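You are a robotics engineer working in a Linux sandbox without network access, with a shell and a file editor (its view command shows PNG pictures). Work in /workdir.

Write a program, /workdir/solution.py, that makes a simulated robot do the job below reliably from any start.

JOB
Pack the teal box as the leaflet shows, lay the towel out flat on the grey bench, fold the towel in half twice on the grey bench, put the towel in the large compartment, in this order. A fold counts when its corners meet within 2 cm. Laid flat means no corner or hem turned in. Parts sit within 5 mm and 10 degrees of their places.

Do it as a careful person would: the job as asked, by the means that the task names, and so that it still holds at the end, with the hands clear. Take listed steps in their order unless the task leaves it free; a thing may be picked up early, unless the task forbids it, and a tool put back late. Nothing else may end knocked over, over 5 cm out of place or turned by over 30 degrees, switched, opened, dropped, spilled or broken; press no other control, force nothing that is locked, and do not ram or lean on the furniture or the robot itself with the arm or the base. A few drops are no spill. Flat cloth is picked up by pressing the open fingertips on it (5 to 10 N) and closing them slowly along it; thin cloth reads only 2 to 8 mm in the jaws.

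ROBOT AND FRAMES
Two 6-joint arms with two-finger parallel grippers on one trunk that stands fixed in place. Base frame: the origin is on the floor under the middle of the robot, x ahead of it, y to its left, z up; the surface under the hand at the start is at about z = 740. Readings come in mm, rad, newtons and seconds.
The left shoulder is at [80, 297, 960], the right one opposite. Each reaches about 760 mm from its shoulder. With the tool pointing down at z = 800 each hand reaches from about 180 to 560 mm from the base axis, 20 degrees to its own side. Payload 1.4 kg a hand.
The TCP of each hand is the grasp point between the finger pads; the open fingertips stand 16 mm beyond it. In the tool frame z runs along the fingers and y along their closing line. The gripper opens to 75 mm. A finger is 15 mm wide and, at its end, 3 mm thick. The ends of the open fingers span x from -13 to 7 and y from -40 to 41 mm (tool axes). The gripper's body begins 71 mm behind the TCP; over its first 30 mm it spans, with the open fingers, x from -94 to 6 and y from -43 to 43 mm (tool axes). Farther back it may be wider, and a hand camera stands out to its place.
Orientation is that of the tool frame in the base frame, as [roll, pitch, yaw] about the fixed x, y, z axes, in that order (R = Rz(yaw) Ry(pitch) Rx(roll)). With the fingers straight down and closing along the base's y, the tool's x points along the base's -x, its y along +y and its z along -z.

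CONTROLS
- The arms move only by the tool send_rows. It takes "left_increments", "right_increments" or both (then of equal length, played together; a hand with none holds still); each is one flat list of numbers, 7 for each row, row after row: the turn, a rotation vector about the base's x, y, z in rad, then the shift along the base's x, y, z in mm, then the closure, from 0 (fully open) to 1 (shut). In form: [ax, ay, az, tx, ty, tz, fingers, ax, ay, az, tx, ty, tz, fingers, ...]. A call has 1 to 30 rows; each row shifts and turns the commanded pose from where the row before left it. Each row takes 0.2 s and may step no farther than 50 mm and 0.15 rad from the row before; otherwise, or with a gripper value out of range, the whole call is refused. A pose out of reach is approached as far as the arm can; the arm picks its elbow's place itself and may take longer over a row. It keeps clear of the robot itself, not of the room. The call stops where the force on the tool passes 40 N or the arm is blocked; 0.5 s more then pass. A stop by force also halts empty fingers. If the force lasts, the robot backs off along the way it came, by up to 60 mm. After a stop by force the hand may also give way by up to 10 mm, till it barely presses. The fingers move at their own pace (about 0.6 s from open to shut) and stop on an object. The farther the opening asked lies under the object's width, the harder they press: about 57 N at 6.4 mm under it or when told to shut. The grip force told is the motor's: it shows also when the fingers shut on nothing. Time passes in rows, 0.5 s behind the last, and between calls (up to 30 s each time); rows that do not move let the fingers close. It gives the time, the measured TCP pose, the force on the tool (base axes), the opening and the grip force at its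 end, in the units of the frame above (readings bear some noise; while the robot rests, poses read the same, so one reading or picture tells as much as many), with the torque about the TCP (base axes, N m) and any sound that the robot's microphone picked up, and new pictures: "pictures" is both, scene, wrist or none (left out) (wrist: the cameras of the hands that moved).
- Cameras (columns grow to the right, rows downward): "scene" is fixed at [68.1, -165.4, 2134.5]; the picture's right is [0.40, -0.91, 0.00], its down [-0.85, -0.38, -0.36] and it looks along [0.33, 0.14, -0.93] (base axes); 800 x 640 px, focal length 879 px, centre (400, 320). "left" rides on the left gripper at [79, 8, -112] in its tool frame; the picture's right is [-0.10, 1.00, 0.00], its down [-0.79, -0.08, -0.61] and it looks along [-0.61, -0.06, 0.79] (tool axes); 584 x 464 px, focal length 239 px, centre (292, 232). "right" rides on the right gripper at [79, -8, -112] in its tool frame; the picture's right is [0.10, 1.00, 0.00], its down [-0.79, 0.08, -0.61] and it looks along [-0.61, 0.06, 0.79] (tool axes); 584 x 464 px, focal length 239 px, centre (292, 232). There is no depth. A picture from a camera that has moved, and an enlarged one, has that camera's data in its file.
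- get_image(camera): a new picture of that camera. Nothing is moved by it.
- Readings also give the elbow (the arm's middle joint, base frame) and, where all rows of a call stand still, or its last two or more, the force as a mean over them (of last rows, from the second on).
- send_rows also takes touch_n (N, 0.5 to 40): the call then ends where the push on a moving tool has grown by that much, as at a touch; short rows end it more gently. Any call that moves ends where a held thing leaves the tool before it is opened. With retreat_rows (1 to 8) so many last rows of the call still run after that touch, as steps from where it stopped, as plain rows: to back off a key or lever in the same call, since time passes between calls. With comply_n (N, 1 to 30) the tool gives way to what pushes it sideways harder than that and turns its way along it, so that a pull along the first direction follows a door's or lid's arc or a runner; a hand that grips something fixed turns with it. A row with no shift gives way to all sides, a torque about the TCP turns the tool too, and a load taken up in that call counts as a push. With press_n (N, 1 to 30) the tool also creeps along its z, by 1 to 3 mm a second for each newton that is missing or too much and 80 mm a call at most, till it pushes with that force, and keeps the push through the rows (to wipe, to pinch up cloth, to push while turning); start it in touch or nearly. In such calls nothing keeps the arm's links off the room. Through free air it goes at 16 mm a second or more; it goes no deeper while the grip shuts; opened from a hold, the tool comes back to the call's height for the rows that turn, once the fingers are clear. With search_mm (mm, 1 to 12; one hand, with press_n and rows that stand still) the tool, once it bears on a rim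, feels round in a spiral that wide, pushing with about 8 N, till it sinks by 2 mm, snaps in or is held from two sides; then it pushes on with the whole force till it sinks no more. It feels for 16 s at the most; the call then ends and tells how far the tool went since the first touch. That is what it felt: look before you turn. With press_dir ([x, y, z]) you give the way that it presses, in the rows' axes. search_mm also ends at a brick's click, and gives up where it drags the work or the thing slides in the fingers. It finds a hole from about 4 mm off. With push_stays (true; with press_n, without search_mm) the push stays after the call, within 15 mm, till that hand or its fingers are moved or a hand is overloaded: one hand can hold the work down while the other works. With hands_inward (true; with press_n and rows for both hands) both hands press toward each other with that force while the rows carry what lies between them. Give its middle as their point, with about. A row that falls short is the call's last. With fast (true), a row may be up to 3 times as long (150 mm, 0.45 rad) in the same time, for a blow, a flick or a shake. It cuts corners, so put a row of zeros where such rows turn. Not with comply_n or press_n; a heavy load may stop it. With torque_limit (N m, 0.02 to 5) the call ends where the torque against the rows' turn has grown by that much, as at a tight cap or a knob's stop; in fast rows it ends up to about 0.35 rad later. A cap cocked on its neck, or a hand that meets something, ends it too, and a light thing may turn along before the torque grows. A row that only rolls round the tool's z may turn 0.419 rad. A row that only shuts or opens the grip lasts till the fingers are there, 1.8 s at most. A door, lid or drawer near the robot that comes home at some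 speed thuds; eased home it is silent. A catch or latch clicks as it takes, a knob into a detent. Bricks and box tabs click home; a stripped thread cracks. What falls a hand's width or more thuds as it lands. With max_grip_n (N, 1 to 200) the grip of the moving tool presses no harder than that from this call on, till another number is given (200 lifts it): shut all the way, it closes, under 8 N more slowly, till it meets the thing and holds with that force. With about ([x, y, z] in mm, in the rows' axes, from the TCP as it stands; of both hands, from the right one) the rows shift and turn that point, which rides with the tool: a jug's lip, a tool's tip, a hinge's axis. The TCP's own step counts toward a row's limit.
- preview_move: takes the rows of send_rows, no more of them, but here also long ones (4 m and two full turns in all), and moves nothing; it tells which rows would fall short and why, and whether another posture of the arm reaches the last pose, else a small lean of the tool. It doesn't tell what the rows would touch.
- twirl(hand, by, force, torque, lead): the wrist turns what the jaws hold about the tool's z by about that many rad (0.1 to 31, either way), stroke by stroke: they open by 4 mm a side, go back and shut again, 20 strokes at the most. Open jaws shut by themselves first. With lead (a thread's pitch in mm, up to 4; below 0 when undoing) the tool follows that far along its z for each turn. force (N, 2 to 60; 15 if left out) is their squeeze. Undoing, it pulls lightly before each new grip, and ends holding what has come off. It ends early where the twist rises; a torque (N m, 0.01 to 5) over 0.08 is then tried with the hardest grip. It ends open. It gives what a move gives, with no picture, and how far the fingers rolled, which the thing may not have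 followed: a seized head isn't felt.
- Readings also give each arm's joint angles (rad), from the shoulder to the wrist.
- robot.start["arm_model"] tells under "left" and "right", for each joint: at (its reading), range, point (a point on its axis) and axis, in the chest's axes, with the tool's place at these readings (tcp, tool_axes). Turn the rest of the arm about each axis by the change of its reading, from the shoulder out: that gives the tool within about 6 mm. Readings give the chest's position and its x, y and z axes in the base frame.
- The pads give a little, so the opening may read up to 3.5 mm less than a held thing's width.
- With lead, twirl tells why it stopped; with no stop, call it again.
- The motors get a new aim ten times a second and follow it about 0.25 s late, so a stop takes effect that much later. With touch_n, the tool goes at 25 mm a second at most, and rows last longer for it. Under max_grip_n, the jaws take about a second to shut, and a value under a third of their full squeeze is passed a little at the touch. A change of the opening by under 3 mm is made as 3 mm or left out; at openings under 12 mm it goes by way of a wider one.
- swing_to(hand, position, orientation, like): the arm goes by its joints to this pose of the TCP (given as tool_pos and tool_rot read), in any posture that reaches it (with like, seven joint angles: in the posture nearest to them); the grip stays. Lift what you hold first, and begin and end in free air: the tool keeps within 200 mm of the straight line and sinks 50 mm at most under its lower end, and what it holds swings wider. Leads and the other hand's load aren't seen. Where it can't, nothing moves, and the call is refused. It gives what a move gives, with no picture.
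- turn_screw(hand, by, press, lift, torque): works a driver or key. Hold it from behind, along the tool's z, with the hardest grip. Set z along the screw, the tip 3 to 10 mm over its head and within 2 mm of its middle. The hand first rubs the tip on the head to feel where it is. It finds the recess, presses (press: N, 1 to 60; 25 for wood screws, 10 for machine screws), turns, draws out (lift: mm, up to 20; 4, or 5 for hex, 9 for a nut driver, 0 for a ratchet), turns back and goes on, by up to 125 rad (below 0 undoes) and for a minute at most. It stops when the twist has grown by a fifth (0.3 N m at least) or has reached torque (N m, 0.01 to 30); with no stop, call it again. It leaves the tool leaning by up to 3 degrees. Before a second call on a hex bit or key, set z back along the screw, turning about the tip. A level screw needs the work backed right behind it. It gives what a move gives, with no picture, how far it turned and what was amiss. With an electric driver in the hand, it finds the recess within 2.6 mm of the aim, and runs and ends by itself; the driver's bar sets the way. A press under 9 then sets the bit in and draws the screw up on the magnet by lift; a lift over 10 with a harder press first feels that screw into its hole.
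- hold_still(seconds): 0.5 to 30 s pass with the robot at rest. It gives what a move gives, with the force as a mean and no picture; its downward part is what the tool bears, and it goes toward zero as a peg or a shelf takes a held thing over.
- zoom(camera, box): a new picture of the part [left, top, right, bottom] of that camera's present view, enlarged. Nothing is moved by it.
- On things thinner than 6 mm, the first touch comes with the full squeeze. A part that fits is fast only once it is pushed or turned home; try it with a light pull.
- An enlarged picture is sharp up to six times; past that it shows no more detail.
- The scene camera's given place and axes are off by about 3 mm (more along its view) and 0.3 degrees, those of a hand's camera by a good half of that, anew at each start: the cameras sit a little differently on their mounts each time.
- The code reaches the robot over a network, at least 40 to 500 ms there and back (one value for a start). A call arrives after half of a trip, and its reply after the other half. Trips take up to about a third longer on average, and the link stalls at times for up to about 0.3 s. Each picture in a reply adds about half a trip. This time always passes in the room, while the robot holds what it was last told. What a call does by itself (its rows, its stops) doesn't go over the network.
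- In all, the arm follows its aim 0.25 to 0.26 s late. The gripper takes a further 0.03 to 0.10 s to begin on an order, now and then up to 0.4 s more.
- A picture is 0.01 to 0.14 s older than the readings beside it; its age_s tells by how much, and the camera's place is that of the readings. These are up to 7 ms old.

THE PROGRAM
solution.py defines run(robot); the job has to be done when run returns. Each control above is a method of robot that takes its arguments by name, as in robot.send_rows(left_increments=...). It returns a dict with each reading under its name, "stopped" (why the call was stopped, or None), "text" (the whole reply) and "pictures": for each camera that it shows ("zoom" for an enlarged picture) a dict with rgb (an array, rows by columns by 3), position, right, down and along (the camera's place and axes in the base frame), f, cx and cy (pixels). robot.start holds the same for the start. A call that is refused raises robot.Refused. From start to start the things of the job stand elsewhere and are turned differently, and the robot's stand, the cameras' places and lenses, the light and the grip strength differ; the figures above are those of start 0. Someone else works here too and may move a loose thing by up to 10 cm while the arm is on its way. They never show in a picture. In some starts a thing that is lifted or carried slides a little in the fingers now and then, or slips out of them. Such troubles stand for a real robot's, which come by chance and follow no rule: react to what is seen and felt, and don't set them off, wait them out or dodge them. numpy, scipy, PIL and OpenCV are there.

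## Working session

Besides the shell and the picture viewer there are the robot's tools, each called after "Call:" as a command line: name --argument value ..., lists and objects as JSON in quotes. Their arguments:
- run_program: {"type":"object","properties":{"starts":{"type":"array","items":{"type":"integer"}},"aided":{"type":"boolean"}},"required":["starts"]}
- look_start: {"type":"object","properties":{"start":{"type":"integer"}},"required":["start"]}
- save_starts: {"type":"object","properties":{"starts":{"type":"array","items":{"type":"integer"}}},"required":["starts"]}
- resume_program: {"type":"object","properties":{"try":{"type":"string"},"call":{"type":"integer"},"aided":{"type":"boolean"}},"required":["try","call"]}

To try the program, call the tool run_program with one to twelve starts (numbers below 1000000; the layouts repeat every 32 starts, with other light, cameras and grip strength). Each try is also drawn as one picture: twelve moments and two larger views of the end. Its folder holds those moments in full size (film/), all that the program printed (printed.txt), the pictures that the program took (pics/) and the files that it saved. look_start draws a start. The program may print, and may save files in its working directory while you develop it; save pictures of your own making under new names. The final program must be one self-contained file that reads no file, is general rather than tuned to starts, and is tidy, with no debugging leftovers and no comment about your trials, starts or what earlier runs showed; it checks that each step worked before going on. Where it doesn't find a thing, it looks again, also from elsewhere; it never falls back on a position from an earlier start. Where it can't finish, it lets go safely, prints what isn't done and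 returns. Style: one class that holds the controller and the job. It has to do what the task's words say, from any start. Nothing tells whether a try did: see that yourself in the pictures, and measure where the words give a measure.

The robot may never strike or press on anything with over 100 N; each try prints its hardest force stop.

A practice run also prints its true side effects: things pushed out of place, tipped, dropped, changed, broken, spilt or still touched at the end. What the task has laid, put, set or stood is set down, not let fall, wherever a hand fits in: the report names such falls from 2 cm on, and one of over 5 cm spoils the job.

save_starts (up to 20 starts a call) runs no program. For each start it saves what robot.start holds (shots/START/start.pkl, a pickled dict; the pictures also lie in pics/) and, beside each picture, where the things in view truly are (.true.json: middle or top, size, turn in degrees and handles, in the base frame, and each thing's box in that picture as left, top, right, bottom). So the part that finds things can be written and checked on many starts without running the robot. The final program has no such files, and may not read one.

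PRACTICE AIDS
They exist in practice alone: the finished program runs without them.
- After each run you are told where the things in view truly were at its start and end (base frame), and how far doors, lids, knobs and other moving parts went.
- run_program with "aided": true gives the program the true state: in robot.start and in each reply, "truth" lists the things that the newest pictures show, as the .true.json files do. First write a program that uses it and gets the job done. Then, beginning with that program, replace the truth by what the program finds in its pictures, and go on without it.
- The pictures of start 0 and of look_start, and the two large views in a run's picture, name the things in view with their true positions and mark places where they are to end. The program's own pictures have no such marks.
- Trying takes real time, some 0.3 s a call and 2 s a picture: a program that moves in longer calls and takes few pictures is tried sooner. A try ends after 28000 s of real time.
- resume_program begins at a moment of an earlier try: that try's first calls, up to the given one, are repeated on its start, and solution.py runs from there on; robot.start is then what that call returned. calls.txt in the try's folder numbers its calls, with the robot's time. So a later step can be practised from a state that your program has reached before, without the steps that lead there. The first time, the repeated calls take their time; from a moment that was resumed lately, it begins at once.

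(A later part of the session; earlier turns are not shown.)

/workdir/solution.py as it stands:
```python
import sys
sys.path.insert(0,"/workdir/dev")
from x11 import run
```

```bash
cd /workdir && ls src dev && wc -l src/*.py && cat build.sh mk.sh && cat src/a_head.py src/b_geom.py
```

```text
dev:
__pycache__
base.py
cal1.py
cal2.py
cal24.pkl
cal3.py
cal4.pkl
cal4.txt
cal6.pkl
cal6.txt
cal7.pkl
cal7.txt
dry.py
e1.py
e2.py
e3.py
e4.py
e5.py
e6.py
e7.py
ed.py
main.py
mont.py
o0.jpg
o1.jpg
o13.jpg
o21.jpg
o30.jpg
o8.jpg
om.py
ovm.py
plot.py
reach.py
sheet.py
sheet0.jpg
sheet12.jpg
sheet16.jpg
sheet20.jpg
sheet24.jpg
sheet28.jpg
sheet4.jpg
sheet8.jpg
t.jpg
t.png
t030.jpg
t031.jpg
t2.jpg
taps.py
tp1.py
tp2.py
tp3.py
tv1.py
tv2.py
tv3.py
tw1.py
u.py
vis0.py
x1.py
x10.py
x11.py
x2.py
x3.py
x4.py
x5.py
x6.py
x7.py
x8.py
x9.py
xb.py
xr.py

src:
a_head.py
b_geom.py
c_vis.py
d_cloth.py
d_plan.py
e_ctl.py
f_see.py
g_pack.py
h_towel.py
z_run.py
   57 src/a_head.py
  292 src/b_geom.py
  309 src/c_vis.py
   65 src/d_cloth.py
  115 src/d_plan.py
  201 src/e_ctl.py
  253 src/f_see.py
  225 src/g_pack.py
  386 src/h_towel.py
   14 src/z_run.py
 1917 total
#!/bin/bash
cd /workdir/src; cat [a-z]_*.py > /workdir/dev/main.py
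#!/bin/bash
printf 'import sys\nsys.path.insert(0,"/workdir/dev")\nfrom %s import run\n' $1 > /workdir/solution.py; date
"""Pack the bath gift box, then lay out, fold and stow the towel.

Lengths are in mm and angles in rad. A pose is a 4 x 4 matrix in the base frame, as the scene
camera sees it. The arms' readings are corrected with what the hand cameras see of the box.
"""
import collections
import contextlib
import itertools
from types import SimpleNamespace as Record

import cv2
import numpy as np

DEG = np.pi / 180
UP = np.array([0.0, 0.0, 1.0])
HANDS, SIDES = ('left', 'right'), {'left': 1, 'right': -1}
BENCH = 740.0

# The robot.
OPEN, GRIP_FORCE = 75.0, {'inlay': 22.0, 'bottle': 35.0, 'soap': 35.0}
FRICTION_LAG = np.array([0.3, 1.25, 0.9, 0.85, 0.85, 0.75]) * DEG
JOINT_GIVE = np.array([0.4, 0.07, 0.04, 0.04, 0.2, 0.15])
GIVE_RANGE = np.array([0.35, 3.0, 3.0, 3.0, 0.9, 0.9]) * DEG
STEADY = np.array([0.05, 0.06, 0.07, 0.1, 0.12, 0.2]) * DEG
PLATE_FRONT, PLATE_SIDE, PLATE_BOTTOM, PLATE_TOP = 157.0, 432.0, 795.0, 856.0
FINGER_OUTLINE = [(7, 16, 3), (-7, 16, 3), (7, 4, 5), (-13, 4, 5), (7, -10, 8), (-21, -10, 8),
                  (7, -25, 11), (-31, -25, 11), (7, -40, 14), (-45, -40, 14), (7, -55, 18),
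                  (-66, -55, 18)]
HOVER, TRAVEL_HEIGHT, SPARE = 70.0, 885.0, 14.0
TIP = np.array([0.0, 0.0, 16.0])
# How far off the joint readings, the arm's base and the hand camera's mount may be.
ARM_DOUBT = np.r_[np.array([0.7, 0.7, 1.0, 3.0, 3.0, 3.0]) * DEG, 8, 8, 6, 1.7, 1.7, 1.7]

# The map of the bench.
MAP_CORNER, MAP_CELL, MAP_SHAPE = np.array([60.0, -750.0]), 2.5, (320, 600)

# The gift set. In the box's and the inlay's frame x points to the far wall and y to the left.
BOX_SIZE, WALL, FLOOR = (302.0, 206.0, 36.0), 3.0, 4.0
DIVIDER_X, SMALL_X, LARGE_X = 53.5, 101.5, -48.0
SIZES = {'inlay': (90.0, 197.0, 20.0), 'bottle': (26.0, 26.0, 64.0), 'soap': (24.0, 42.0, 44.0)}
BAND = 4.5
HOLE_SIZES = {'bottle': (29.0, 29.0), 'soap': (27.0, 45.0)}
LEAFLET = {
    'red': ('bottle', 21.5, -70.5),
    'green': ('bottle', 21.5, -23.5),
    'blue': ('bottle', 21.5, 23.5),
    'orange': ('bottle', 21.5, 70.5),
    'cream': ('soap', -21.5, -63.0),
    'pink': ('soap', -21.5, 0.0),
    'purple': ('soap', -21.5, 63.0),
}
# Colours as log(red / green), log(blue / green), once the picture is white-balanced.
COLOURS = {
    'red': (0.68, 0.08), 'green': (-0.46, -0.24), 'blue': (-0.24, 0.47), 'orange': (0.58, -0.5),
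    'cream': (0.065, -0.16), 'pink': (0.4, 0.15), 'purple': (0.41, 0.68), 'gold': (0.17, -0.7),
    'teal': (-0.8, 0.05), 'towel': (0.49, 0.21),
}


# ---------------------------------------------------------------- geometry

def unit(v):
    return v / (np.linalg.norm(v, axis=-1, keepdims=True) + 1e-12)


def rotation(vector):
    return cv2.Rodrigues(np.array(vector, float))[0]


def rotation_vector(matrix):
    axis = (matrix - matrix.T)[[2, 0, 1], [1, 2, 0]] / 2
    cosine = (np.trace(matrix) - 1) / 2
    if cosine < -0.9:
        return cv2.Rodrigues(np.ascontiguousarray(matrix))[0].ravel()
    return unit(axis) * np.arctan2(np.linalg.norm(axis), cosine)


def pose(position=(0, 0, 0), turn=None):
    result = np.eye(4)
    result[:3, 3] = position
    if turn is not None:
        result[:3, :3] = turn
    return result


def level_pose(x, y, z, yaw=0.0):
    return pose((x, y, z), rotation(UP * yaw))


def tool_pose(position, yaw, tilt=0.0):
    """The tool with its fingers down, leaning by tilt toward the heading yaw."""
    return pose(position, rotation(UP * yaw) @ rotation((0, -tilt, 0)) @ np.diag([-1.0, 1, -1]))


def heading(vector):
    return np.arctan2(vector[1], vector[0])


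def wrap(angle):
    return (angle + np.pi) % (2 * np.pi) - np.pi


def transform(frame, points):
    return np.asarray(points, float) @ frame[:3, :3].T + frame[:3, 3]


def shifted(frame, shift):
    return pose(frame[:3, 3] + shift, frame[:3, :3])


def nudged(frame, step):
    """The pose turned about its origin by step[:3] and shifted by step[3:], in base axes."""
    return pose(frame[:3, 3] + step[3:], rotation(step[:3]) @ frame[:3, :3])


def gap(target, frame):
    """The step that nudges frame to target."""
    return np.r_[rotation_vector(target[:3, :3] @ frame[:3, :3].T), target[:3, 3] - frame[:3, 3]]


def line(start, end, step=30.0, turn=0.1):
    """Poses on the straight way from start (left out) to end."""
    way = gap(end, start)
    count = int(np.ceil(max(np.linalg.norm(way[3:]) / step, np.linalg.norm(way[:3]) / turn, 1)))
    return [nudged(start, way * (i + 1) / count) for i in range(count)]


def rectangle(x, y, length, width, z):
    signs = np.array([(-1, -1, 0), (1, -1, 0), (1, 1, 0), (-1, 1, 0)])
    return (x, y, z) + signs * (length / 2, width / 2, 0)


def ring(radius, z, count=24):
    angles = np.arange(count) * 2 * np.pi / count
    return np.c_[radius * np.cos(angles), radius * np.sin(angles), np.full(count, z)]


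def block_corners(centre, half):
    return np.array(centre) + np.array(list(itertools.product((-1, 1), repeat=3))) * half


def along_outline(corners, spacing, closed=True):
    """Evenly spaced points on a polygon and its direction at each."""
    corners = np.vstack([corners, corners[:1]]) if closed else np.asarray(corners)
    sides = np.diff(corners, axis=0)
    ends = np.r_[0, np.cumsum(np.linalg.norm(sides, axis=1))]
    at = np.arange(spacing / 2, ends[-1], spacing)
    side = np.searchsorted(ends, at) - 1
    directions = unit(sides[side])
    return corners[side] + directions * (at - ends[side])[:, None], directions


def jacobian(function, x, step=1e-4):
    """How the pose function(x) is nudged by each element of x."""
    here = function(x)
    return np.array([gap(function(x + step * e), here) / step for e in np.eye(len(x))]).T


# ---------------------------------------------------------------- kinematics

def measure_arm(model, chest):
    """Link lengths and joint ranges out of the robot's own arm model."""
    joints = [0, 1, 3, 4, 5, 6]
    points = np.array(model['point'])[joints] + chest
    axes = unit(np.array(model['axis'])[joints])
    upper, lower = points[2] - points[1], points[3] - points[2]
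    wrist = points[4] + axes[4] * ((points[3] - points[4]) @ axes[4])
    return Record(
        base=np.r_[points[0, :2], points[1, 2]],
        side=np.sign(axes[0, 2]),
        limits=np.array(model['range'])[joints],
        lengths=np.linalg.norm([(points[1] - points[0]) * (1, 1, 0), upper, lower,
                                wrist - points[3]], axis=1),
        straight=model['at'][3] - np.arccos(unit(upper) @ unit(lower)),
        reach=np.array(model['tool_axes']) @ (np.array(model['tcp']) + chest - wrist))


def forward(arm, q):
    """The tool's pose at the joint angles q."""
    out = np.array([np.cos(q[0]), arm.side * np.sin(q[0]), 0])
    pitches = np.array([np.pi / 2, q[1], q[1] + q[2] - arm.straight, q[1] + q[2] + q[3]])
    links = np.outer(np.sin(pitches), out) + np.outer(np.cos(pitches), UP)
    swing, roll = arm.side * (np.pi / 2 - q[4]), arm.side * q[5]
    across = np.array([-out[1], out[0], 0])
    z = links[3] * np.cos(swing) + across * np.sin(swing)
    x0 = out * np.cos(pitches[3]) - UP * np.sin(pitches[3])
    y0 = across * np.cos(swing) - links[3] * np.sin(swing)
    axes = np.array([x0 * np.cos(roll) + y0 * np.sin(roll),
                     y0 * np.cos(roll) - x0 * np.sin(roll), z]).T
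    return pose(arm.base + arm.lengths @ links + axes @ arm.reach, axes)


def inverse(arm, tools):
    """Joint angles for one tool pose or an array of them; a straight elbow where out of reach."""
    x, z = tools[..., :3, 0], tools[..., :3, 2]
    wrist = tools[..., :3, 3] - tools[..., :3, :3] @ arm.reach - arm.base
    yaw = np.arctan2(wrist[..., 1], wrist[..., 0])
    out = np.stack([np.cos(yaw), np.sin(yaw), 0 * yaw], -1)
    swing = np.arcsin(np.clip(np.cross(out, z)[..., 2], -1, 1))
    pitch = np.arctan2((z * out).sum(-1), z[..., 2]) % (2 * np.pi)
    offset, upper, lower, link = arm.lengths
    ahead = np.hypot(wrist[..., 0], wrist[..., 1]) - offset - link * np.sin(pitch)
    above = wrist[..., 2] - link * np.cos(pitch)
    cosine = (ahead ** 2 + above ** 2 - upper ** 2 - lower ** 2) / (2 * upper * lower)
    bend = np.arccos(np.clip(cosine, -1, 1))
    shoulder = (np.arctan2(ahead, above)
                - np.arctan2(lower * np.sin(bend), upper + lower * np.cos(bend)))
    elbow = bend + arm.straight
    x0 = out * np.cos(pitch)[..., None] - UP * np.sin(pitch)[..., None]
    roll = np.arctan2((np.cross(x0, x) * z).sum(-1), (x0 * x).sum(-1))
    return np.stack([arm.side * yaw, shoulder, elbow, pitch - shoulder - elbow,
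                     np.pi / 2 - arm.side * swing, arm.side * roll], -1)


def joints_for(arm, tools):
    """Joint readings at which the tool truly has these poses."""
    tools = np.array(tools)
    tools[..., :3, 3] -= arm.errors[6:9]
    return inverse(arm, tools) - arm.errors[:6]


def give(lead):
    """How far a motor's reading runs ahead of its joint when the command leads by this much."""
    return JOINT_GIVE * np.clip(lead, -GIVE_RANGE, GIVE_RANGE)


def within_limits(arm, q):
    return np.clip(q, arm.limits[:, 0] + 0.01, arm.limits[:, 1] - 0.01)


def slack(arm, q):
    """How far the joints are from their nearest end, or the elbow from being straight."""
    ends = np.minimum(q - arm.limits[:, 0], arm.limits[:, 1] - q).min(-1)
    return np.minimum(ends, (q[..., 2] - arm.straight - 0.2) / 3)


def plate_block():
    """The plate that the arms stand on, as a block (frame, centre, half size)."""
    return (pose(), (0, 0, (PLATE_TOP + PLATE_BOTTOM) / 2),
            (PLATE_FRONT + 3, PLATE_SIDE, (PLATE_TOP - PLATE_BOTTOM) / 2))


def hand_points(opening):
    """Points on the outside of the hand and its camera, in the tool frame."""
    fingers = [(x, side * (opening / 2 + share * thick), z) for x, z, thick in FINGER_OUTLINE
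               for side in (-1, 1) for share in (0, 1)]
    body = itertools.product((6, -27, -60, -94), np.linspace(-56, 56, 8), (-71, -105))
    camera = block_corners((86, 0, -121), (15, 22, 15))
    boom = [(x, 0, -118) for x in (25, 45, 65)] + [(86, 0, -100), (104, 0, -121)]
    wrist = [(-44 + 45 * np.cos(a), 45 * np.sin(a), -165) for a in np.arange(8) * np.pi / 4]
    return np.vstack([fingers, list(body), camera, boom, wrist, [(-135, 0, -175)]])


def hand_blocks(tool, opening):
    """The hand as blocks (frame, centre, half size) that hide things from a camera."""
    fingers = [(tool, (x, side * (opening / 2 + thick), z), (wide, thick + 1, long))
               for x, z, wide, thick, long in ((-2, 4, 10, 3, 13), (-14, -28, 22, 7, 19),
                                               (-43, -59, 50, 12, 12)) for side in (-1, 1)]
    return fingers + [(tool, (-44, 0, -125), (52, 62, 55))]


# ---------------------------------------------------------------- the things' shapes

def new_thing(name, kind, frame=None):
    return Record(name=name, kind=kind, pose=frame, seated=False)


def body_points(kind):
    """Points whose convex hull is the coloured body of a bottle or a soap."""
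    if kind == 'bottle':
        return np.vstack([ring(11.5, -32), ring(13, -30), ring(13, 14), ring(9, 19.5)])
    inner = block_corners((0, 0, 0), np.array(SIZES['soap']) / 2 - 2.5)
    directions = [d for d in itertools.product((0, 1), repeat=3) if any(d)]
    return np.vstack([inner + 2.5 * np.sign(inner) * unit(np.array(d)) for d in directions])


def cap_points():
    return np.vstack([ring(8.5, 20.5), ring(8.5, 30.5), ring(7.3, 32)])


def solid_blocks(thing):
    """A thing as blocks (frame, centre, half size); a part's body comes first."""
    if thing.kind == 'box':
        length, width, height = np.array(BOX_SIZE) / 2
        blocks = [((x, 0, height), (WALL / 2, width, height))
                  for x in (WALL / 2 - length, DIVIDER_X, length - WALL / 2)]
        blocks += [((0, side * (width - WALL / 2), height), (length, WALL / 2, height))
                   for side in (-1, 1)]
        blocks.append(((0, 0, FLOOR / 2), (length, width, FLOOR / 2)))
    elif thing.kind == 'bottle':
        blocks = [((0, 0, -7), (12.5, 12.5, 25)), ((0, 0, 25), (8.5, 8.5, 7))]
    else:
        blocks = [((0, 0, 0), np.array(SIZES[thing.kind]) / 2)]
    return [(thing.pose, centre, half) for centre, half in blocks]


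def hidden(points, eye, blocks):
    """Which points the blocks hide from the eye."""
    result = np.zeros(len(points), bool)
    for frame, centre, half in blocks:
        origin = (eye - frame[:3, 3]) @ frame[:3, :3] - centre
        rays = (points - eye) @ frame[:3, :3] + 1e-9
        a, b = (-np.array(half) - origin) / rays, (np.array(half) - origin) / rays
        enter, leave = np.minimum(a, b).max(1), np.maximum(a, b).min(1)
        result |= (enter < leave) & (leave > 0) & (enter < 0.99)
    return result


def outlines(thing, view):
    """The thing's edges in groups (points, directions, colour), with that colour on their left."""
    def silhouette(corners):
        pixels = project(view, transform(thing.pose, corners)).astype(np.float32)
        hull = cv2.convexHull(pixels, clockwise=True, returnPoints=False).ravel()
        return np.hstack(along_outline(corners[hull], 1.5))

    def lines(polygons, spacing):
        return np.vstack([np.zeros((0, 6))] + [
            np.hstack(along_outline(corners, spacing, len(corners) > 2)) for corners in polygons])

    eye = transform(np.linalg.inv(thing.pose), view.pose[:3, 3])
    if thing.kind == 'box':
        length, width, height = BOX_SIZE
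        rim = rectangle(0, 0, length, width, height)
        teal = [rectangle(0, 0, length - 2 * WALL, width - 2 * WALL, height)[::-1]]
        teal += [np.array([a, b]) - UP * height * ((eye - a) @ np.cross(b - a, UP) > 0)
                 for a, b in zip(rim, np.roll(rim, -1, 0))]
        divider = rectangle(DIVIDER_X, 0, WALL, width - 2 * WALL, height)
        groups = [(lines(teal, 5), 'teal'), (lines([divider], 6), 'white')]
    elif thing.kind == 'inlay':
        length, width, height = SIZES['inlay']
        loops = [rectangle(x, y, *HOLE_SIZES[kind], height / 2)[::-1]
                 for kind, x, y in LEAFLET.values()]
        groups = [(lines(loops + [rectangle(0, 0, length, width, height / 2)], 3.5), 'white')]
    elif thing.kind == 'bottle':
        body, cap = silhouette(body_points('bottle')), silhouette(cap_points())
        free = ~hidden(body[:, :3], eye, [(pose(), (0, 0, 26), (9, 9, 7))])
        beyond = cap[:, :3] + 40 * unit(cap[:, :3] - eye)
        neck = hidden(beyond, eye, [(pose(), (0, 0, -7), (10.5, 10.5, 25))]) & (eye[2] > 20)
        groups = [(body[free], thing.name), (cap[neck] * (1, 1, 1, -1, -1, -1), thing.name)]
    else:
        body, half, band = silhouette(body_points('soap')), np.array(SIZES['soap']) / 2, []
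        for axis, side in itertools.product((0, 2), (-1, 1)):
            normal = np.eye(3)[axis] * np.sign(eye[axis])
            if unit(eye - half * normal) @ normal > 0.3:
                run = np.cross(normal, (0, side, 0)) * (half[2 - axis] - 3)
                band.append(half * normal + (0, side * BAND, 0) + np.array([-run, run]))
        groups = [(body[np.abs(body[:, 1]) > BAND + 3], thing.name), (lines(band, 2.5), 'gold')]
    return [(transform(thing.pose, edges[:, :3]), edges[:, 3:] @ thing.pose[:3, :3].T, colour)
            for edges, colour in groups]
```

```bash
cd /workdir && cat src/e_ctl.py src/d_plan.py src/z_run.py
```

```text
class Setback(Exception):
    """A step did not go as meant; the job looks at the bench again and goes on from there."""


class GiftPacker:
    def __init__(self, robot):
        self.robot, start = robot, robot.start
        self.things = {name: new_thing(name, name) for name in ('box', 'inlay')}
        self.things.update({name: new_thing(name, entry[0]) for name, entry in LEAFLET.items()})
        self.box, self.inlay = self.things['box'], self.things['inlay']
        self.scene, self.scene_lift = make_view(start['pictures']['scene']), 0.0
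        self.cloth, self.ground = np.zeros((2, *MAP_SHAPE), bool)
        self.arms = {}
        for hand in HANDS:
            arm = measure_arm(start['arm_model'][hand], np.array(start['chest position']))
            vars(arm).update(hand=hand, errors=np.zeros(12), doubt=np.diag(ARM_DOUBT ** 2),
                             residual=pose(), lag=FRICTION_LAG.copy(), opening=OPEN, held=None)
            self.arms[hand] = arm
        self.read(start)
        for hand, arm in self.arms.items():
            arm.command = arm.q
            camera = make_view(start['pictures'][hand]).pose
            arm.mount = np.linalg.inv(forward(arm, arm.q)) @ camera

    # ------------------------------------------------------------ moving

    def read(self, reply):
        self.reply = reply
        for hand, arm in self.arms.items():
            roll, pitch, yaw = reply[hand + '_tool_rot']
            turn = rotation(UP * yaw) @ rotation((0, pitch, 0)) @ rotation((roll, 0, 0))
            arm.q = inverse(arm, pose(reply[hand + '_tool_pos'], turn))
            arm.width = reply[hand + '_width']

    @staticmethod
    def modelled_tool(arm, errors):
        q = arm.q + errors[:6] - give(arm.command - arm.q)
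        return shifted(forward(arm, q), errors[6:9])

    def tool(self, arm):
        """Where the tool truly is."""
        return self.modelled_tool(arm, arm.errors) @ arm.residual

    def anchor(self, arm):
        """Make the commanded pose known again, by commanding the pose that is read."""
        arm.command = arm.q
        with contextlib.suppress(self.robot.Refused):
            self.read(self.robot.swing_to(
                hand=arm.hand, position=self.reply[arm.hand + '_tool_pos'],
                orientation=self.reply[arm.hand + '_tool_rot'],
                like=self.reply[arm.hand + '_joint angles']))

    @staticmethod
    def commands(arm, path):
        """Joint commands that run ahead of a path of true poses by what friction holds back."""
        q, commands = arm.q, []
        lead = np.clip(arm.command - q, -arm.lag - DEG, arm.lag + DEG)
        for wanted in joints_for(arm, np.array(path) @ np.linalg.inv(arm.residual)):
            step = wanted + give(lead) - q
            moving = np.abs(step) > STEADY
            loaded = lead * np.sign(step) > 0.5 * arm.lag
            far = np.minimum(np.abs(step) / (3 * DEG), 1)
            fresh = np.sign(step) * arm.lag * (0.85 + 0.15 * far)
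            lead = lead + moving * np.where(loaded, far, 1) * (fresh - lead)
            q = np.where(moving, wanted + give(lead), q)
            commands.append(within_limits(arm, q + lead))
        return commands

    def rows(self, commands, rest=0):
        """The increments for each hand that play these joint commands together."""
        count = max(len(steps) for steps in commands.values())
        rows = {hand: [] for hand in commands}
        for i in range(count + rest):
            pairs = {}
            for hand, steps in commands.items():
                arm = self.arms[hand]
                steps = [arm.command, *steps]
                pairs[hand] = [forward(arm, steps[min(k, len(steps) - 1)]) for k in (i, i + 1)]
            ways = {hand: gap(after, before) for hand, (before, after) in pairs.items()}
            parts = 1 + int(max(max(np.linalg.norm(way[:3]) / 0.148, np.linalg.norm(way[3:]) / 49.5)
                                for way in ways.values()))
            for hand, way in ways.items():
                rows[hand] += [[*way / parts, 1 - self.arms[hand].opening / OPEN]] * parts
        return {hand: np.array(listed) for hand, listed in rows.items()}

    def play(self, commands, rest, options):
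        """Send the joint commands; returns whether all of them were played."""
        rows = self.rows(commands, rest)
        for first in range(0, max(len(listed) for listed in rows.values()), 30):
            self.read(self.robot.send_rows(
                **{hand + '_increments': listed[first:first + 30].ravel().tolist()
                   for hand, listed in rows.items()}, **options))
            stopped = self.reply['stopped']
            if stopped or any('reach' in key for key in self.reply):
                self.note('halt', stopped, [v for k, v in self.reply.items() if 'reach' in k])  #dbg
                for hand in commands:
                    self.anchor(self.arms[hand])
                if stopped:
                    raise Setback(f'the arm was stopped: {stopped}')
                return False
        return True

    def drive(self, commands, rest=0, **options):
        """Play joint commands; where the arm falls a little short of one, go on with the next."""
        before = {hand: self.arms[hand].q for hand in commands}
        for _ in range(5):
            if self.play(commands, rest, options):
                break
            away = {hand: [np.linalg.norm(forward(self.arms[hand], q)[:3, 3]
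                                          - forward(self.arms[hand], self.arms[hand].q)[:3, 3])
                           for q in steps] for hand, steps in commands.items()}
            if all(distances[-1] < 15 for distances in away.values()):
                return
            commands = {hand: steps[min(np.argmin(away[hand]) + 2, len(steps) - 1):]
                        for hand, steps in commands.items()}
        else:
            raise Setback('the arm does not reach that far')
        for hand, steps in commands.items():
            arm = self.arms[hand]
            last = steps[-1] - (steps[-3] if len(steps) > 2 else before[hand])
            arm.command = steps[-1]
            lead = (arm.command - arm.q) * np.sign(last)
            sound = (np.abs(last) > DEG) & (np.abs(arm.q - before[hand]) > 3 * DEG) & (rest > 0)
            arm.lag += 0.15 * sound * np.clip(lead - arm.lag, -0.4 * DEG, 0.4 * DEG)

    def move(self, paths, rest=1, **options):
        """Take the tools along paths of true poses, given by hand."""
        self.drive({hand: self.commands(self.arms[hand], path) for hand, path in paths.items()},
                   rest, **options)

    def set_fingers(self, openings, rest=0, **options):
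        for hand, opening in openings.items():
            self.arms[hand].opening = float(np.clip(opening, 0, OPEN))
        self.drive({hand: [self.arms[hand].command] for hand in openings}, rest, **options)

    def glide(self, arm, target, step=12.0):
        self.move({arm.hand: line(self.tool(arm), target, step)})

    def approach(self, arm, target, tolerance, point=(0, 0, 0), back=12 * UP, tries=4):
        """Come down until a point that rides with the tool is right over its place.

        Friction makes the tool miss alike each time, so it comes again, aiming off by that much.
        Returns this offset.
        """
        offset = np.zeros(3)
        for attempt in range(tries):
            if attempt:
                self.move({arm.hand: line(self.tool(arm), shifted(target, offset + back), 8)}, 0)
            self.glide(arm, shifted(target, offset), 6)
            error = transform(target, point) - transform(self.tool(arm), point)
            self.note('approach', error)  #dbg
            offset = offset + 0.6 * error
            if np.linalg.norm(error * (1, 1, 0.4)) < tolerance:
                break
        return offset

    def route(self, arm, target, start=None):
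        """A path to the target that rises first, crosses above the things and then comes down."""
        start = self.tool(arm) if start is None else start
        ends = [shifted(end, UP * max(TRAVEL_HEIGHT - end[2, 3], 0)) for end in (start, target)]
        a, b = joints_for(arm, ends)
        path, last = line(start, ends[0], 25), ends[0]
        for share in np.linspace(0, 1, 120)[1:-1]:
            tool = shifted(forward(arm, a + share * (b - a) + arm.errors[:6]), arm.errors[6:9])
            tool[2, 3] = max(tool[2, 3], TRAVEL_HEIGHT)
            tool[0, 3] = min(tool[0, 3], max(ends[0][0, 3], ends[1][0, 3], 450))
            if len(line(last, tool, 36, 0.105)) > 1:
                path.append(last := tool)
        return path + [ends[1]] + line(ends[1], target, 20)

    def travel(self, targets):
        for hand in targets:
            self.arms[hand].residual = pose()
        self.move({hand: self.route(self.arms[hand], target) for hand, target in targets.items()})

    def park(self, hands=HANDS):
        """Swing the arms out to the sides, clear of the scene camera's view of the work."""
        targets = {}
        for hand in hands:
            arm = self.arms[hand]
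            yaw = np.sign(arm.base[1]) * 75 * DEG
            spot = transform(level_pose(*arm.base[:2], 0, yaw), (300, 0, 960))
            if np.linalg.norm(self.tool(arm)[:3, 3] - spot) > 60:
                targets[hand] = tool_pose(spot, yaw, 10 * DEG)
        if targets:
            self.travel(targets)

    def feasible(self, arm, path):
        """Whether the robot itself finds every pose of the path in reach."""
        poses = [forward(arm, within_limits(arm, q)) for q in [arm.command, *joints_for(arm, path)]]
        rows = [value for before, after in zip(poses, poses[1:])
                for value in (*gap(after, before), 1 - arm.opening / OPEN)]
        reply = self.robot.preview_move(**{arm.hand + '_increments': [float(v) for v in rows]})
        self.note('preview', reply['text'][:400])  #dbg
        return 'fall short' not in reply['text']

    def note(self, *words):  #dbg
        with open('log.txt', 'a') as f:  #dbg
            print(f"{self.reply['t']:.0f}", *[np.round(w, 2) if isinstance(w, (np.ndarray, float, np.floating)) or (isinstance(w, list) and w and isinstance(w[0], float)) else w for w in words], file=f)  #dbg


# ---------------------------------------------------------------- planning

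def grasps(kind):
    """Ways to hold a thing: the tool's pose in its frame, the width met and a cost."""
    found = []
    if kind == 'inlay':
        webs = [(21.5, 0, 0, 18), (21.5, 47, 0, 18), (21.5, -47, 0, 18), (-21.5, 31.5, 0, 18),
                (-21.5, -31.5, 0, 18), (-0.5, 70.5, 90, 15), (-0.5, -70.5, 90, 15)]
        for (x, y, yaw, width), flip, tilt in itertools.product(webs, (0, 180), range(-10, 56, 5)):
            depth = np.interp(tilt, (30, 55), (11, 6.5))
            tip = transform(level_pose(x, y, 10 - depth, (yaw + flip) * DEG),
                            (0.22 * tilt - 2.7, 0, 0))
            tool = tool_pose(tip, (yaw + flip) * DEG, tilt * DEG) @ pose((0, 0, -16))
            found.append((tool, width, abs(y) / 60 + ((tilt - 15) / 22) ** 2))
    else:
        sides = [(0, 26)] if kind == 'bottle' else [(0, 42), (90, 24)]
        for (yaw, width), tilt in itertools.product(sides, range(-105, 106, 5)):
            height, back = (9, 7) if kind == 'bottle' else (11, 9)
            tool = tool_pose(UP * height, yaw * DEG, tilt * DEG) @ pose((0, 0, -back))
            found.append((tool, width, min(((tilt - 5) / 35) ** 2, 2.0)))
    return [Record(tool=tool, width=width, cost=cost) for tool, width, cost in found]


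def symmetries(kind):
    """The turns that leave a thing looking the same."""
    if kind == 'bottle':
        return np.array([level_pose(0, 0, 0, yaw * DEG) for yaw in range(0, 360, 15)])
    flips = [np.pi * axis for axis in np.eye(3)] if kind == 'soap' else []
    return np.array([pose(turn=rotation(turn)) for turn in [np.zeros(3), *flips]])


def map_cells(points):
    return (np.asarray(points)[..., :2] - MAP_CORNER) / MAP_CELL


def heights_at(heights, points):
    cells = np.clip(np.rint(map_cells(points)).astype(int), 0, np.array(MAP_SHAPE) - 1)
    return heights[cells[..., 0], cells[..., 1]]


def grown(heights, margin):
    size = 2 * round(margin / MAP_CELL) + 1
    return cv2.dilate(heights, cv2.getStructuringElement(cv2.MORPH_ELLIPSE, (size, size)))


def footprint(points):
    mask = np.zeros(MAP_SHAPE, np.uint8)
    cells = np.int32(map_cells(points)[:, ::-1] * 16)
    return cv2.fillConvexPoly(mask, cv2.convexHull(cells), 1, shift=4) > 0


def height_map(things, cloth, but=None):
    """Heights of cloth and of the things; a slope keeps the hands off what stands behind."""
    x, y = np.indices(MAP_SHAPE) * MAP_CELL + MAP_CORNER[:, None, None]
    behind = np.max([thing.pose[0, 3] + (170 if thing.kind == 'box' else 50)
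                     - (thing.kind != 'box') * np.maximum(np.abs(y - thing.pose[1, 3]) - 110, 0)
                     for thing in things], 0)
    inward = cv2.distanceTransform(np.uint8(cloth), cv2.DIST_L2, 3) * MAP_CELL
    heights = BENCH + np.maximum(2 * (x - behind), np.clip(inward - 12, 0, 50))
    for thing in things:
        for frame, centre, half in solid_blocks(thing) if thing is not but else []:
            corners = transform(frame, block_corners(centre, half))
            heights = np.maximum(heights, footprint(corners) * corners[:, 2].max())
    return heights.astype(np.float32)


def lift_of(tools):
    """The shift from a grasp to the pose above it; it leads away from the robot's plate."""
    forward_share = np.clip((PLATE_FRONT + 75 - tools[..., 0, 3]) / 100, 0, 0.6)
    return HOVER * np.stack([forward_share, 0 * forward_share, 0 * forward_share + 1], -1)


def grasp_costs(arm, states, kind, options, maps, spare):
    """For each resting pose and grasp the cost, and the symmetric twin of the pose that has it."""
    twins = np.array(states)[:, None] @ symmetries(kind)
    costs = np.full((len(states), len(options), twins.shape[1]), np.inf)
    for j, grasp in enumerate(options):
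        tools = twins @ grasp.tool
        where = np.nonzero((np.abs(tools[..., 2, 1]) < 0.35) & (tools[..., 2, 2] < -0.4))
        tools = tools[where]
        above = tools.copy()
        above[:, :3, 3] += lift_of(tools)
        q = joints_for(arm, tools)
        room = np.minimum(slack(arm, q), slack(arm, joints_for(arm, above)))
        keep = room > 2.5 * DEG
        tools, q, room = tools[keep], q[keep], room[keep]
        points = hand_points(grasp.width + spare) @ tools[:, :3, :3].transpose(0, 2, 1)
        points += tools[:, None, :3, 3]
        cost = (np.clip(1 - room / (9 * DEG), 0, 1) ** 2 * 3 + (q[:, 5] / 2.5) ** 2
                + (q[:, 4] - np.pi / 2) ** 2 + 8 * np.abs(tools[:, 2, 1]))
        by_plate = (points[..., 2] > PLATE_BOTTOM) & (points[..., 2] < PLATE_TOP + 20)
        ahead = np.where(by_plate, points[..., 0] - arm.errors[6] - PLATE_FRONT, np.inf).min(1)
        cost += np.where(ahead < 0, np.inf, np.clip(2 - ahead / 12, 0, 2))
        for heights, lowest, price in maps:
            cost += np.where((points[..., 2] - heights_at(heights, points)).min(1) < lowest, price, 0)
        costs[where[0][keep], j, where[1][keep]] = cost
    return costs.min(2), twins[np.arange(len(states))[:, None], costs.argmin(2)]


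def cheapest_route(costs, extras, goal):
    """The moves (column, from, to) to the goal from any state before it; costs is state by column."""
    totals, routes = np.full(len(costs), np.inf), {state: [] for state in range(goal)}
    totals[:goal] = 0
    for _ in range(4):
        leaving = totals[:, None] + costs
        sources = leaving.argmin(0)
        arriving = leaving.min(0) + costs + extras
        earlier = dict(routes)
        for state in np.nonzero(arriving.min(1) < totals)[0]:
            column = arriving[state].argmin()
            routes[state] = earlier[sources[column]] + [(column, sources[column], state)]
        totals = np.minimum(totals, arriving.min(1))
    return totals[goal], routes.get(goal)


def run(robot):
    np.set_printoptions(precision=2, suppress=True, linewidth=200)  #dbg
    job = GiftPacker(robot)
    try:
        for arm in job.arms.values():
            job.anchor(arm)
        job.pack()
    except Exception as e:  #dbg
        import traceback; job.note(traceback.format_exc()); print(repr(e), traceback.extract_tb(e.__traceback__)[-1])  #dbg
    finally:
        import pickle  #dbg
        pickle.dump({k: v for k, v in vars(job).items() if k not in ('robot', 'reply', 'scene')}, open('state.pkl', 'wb'))  #dbg
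```

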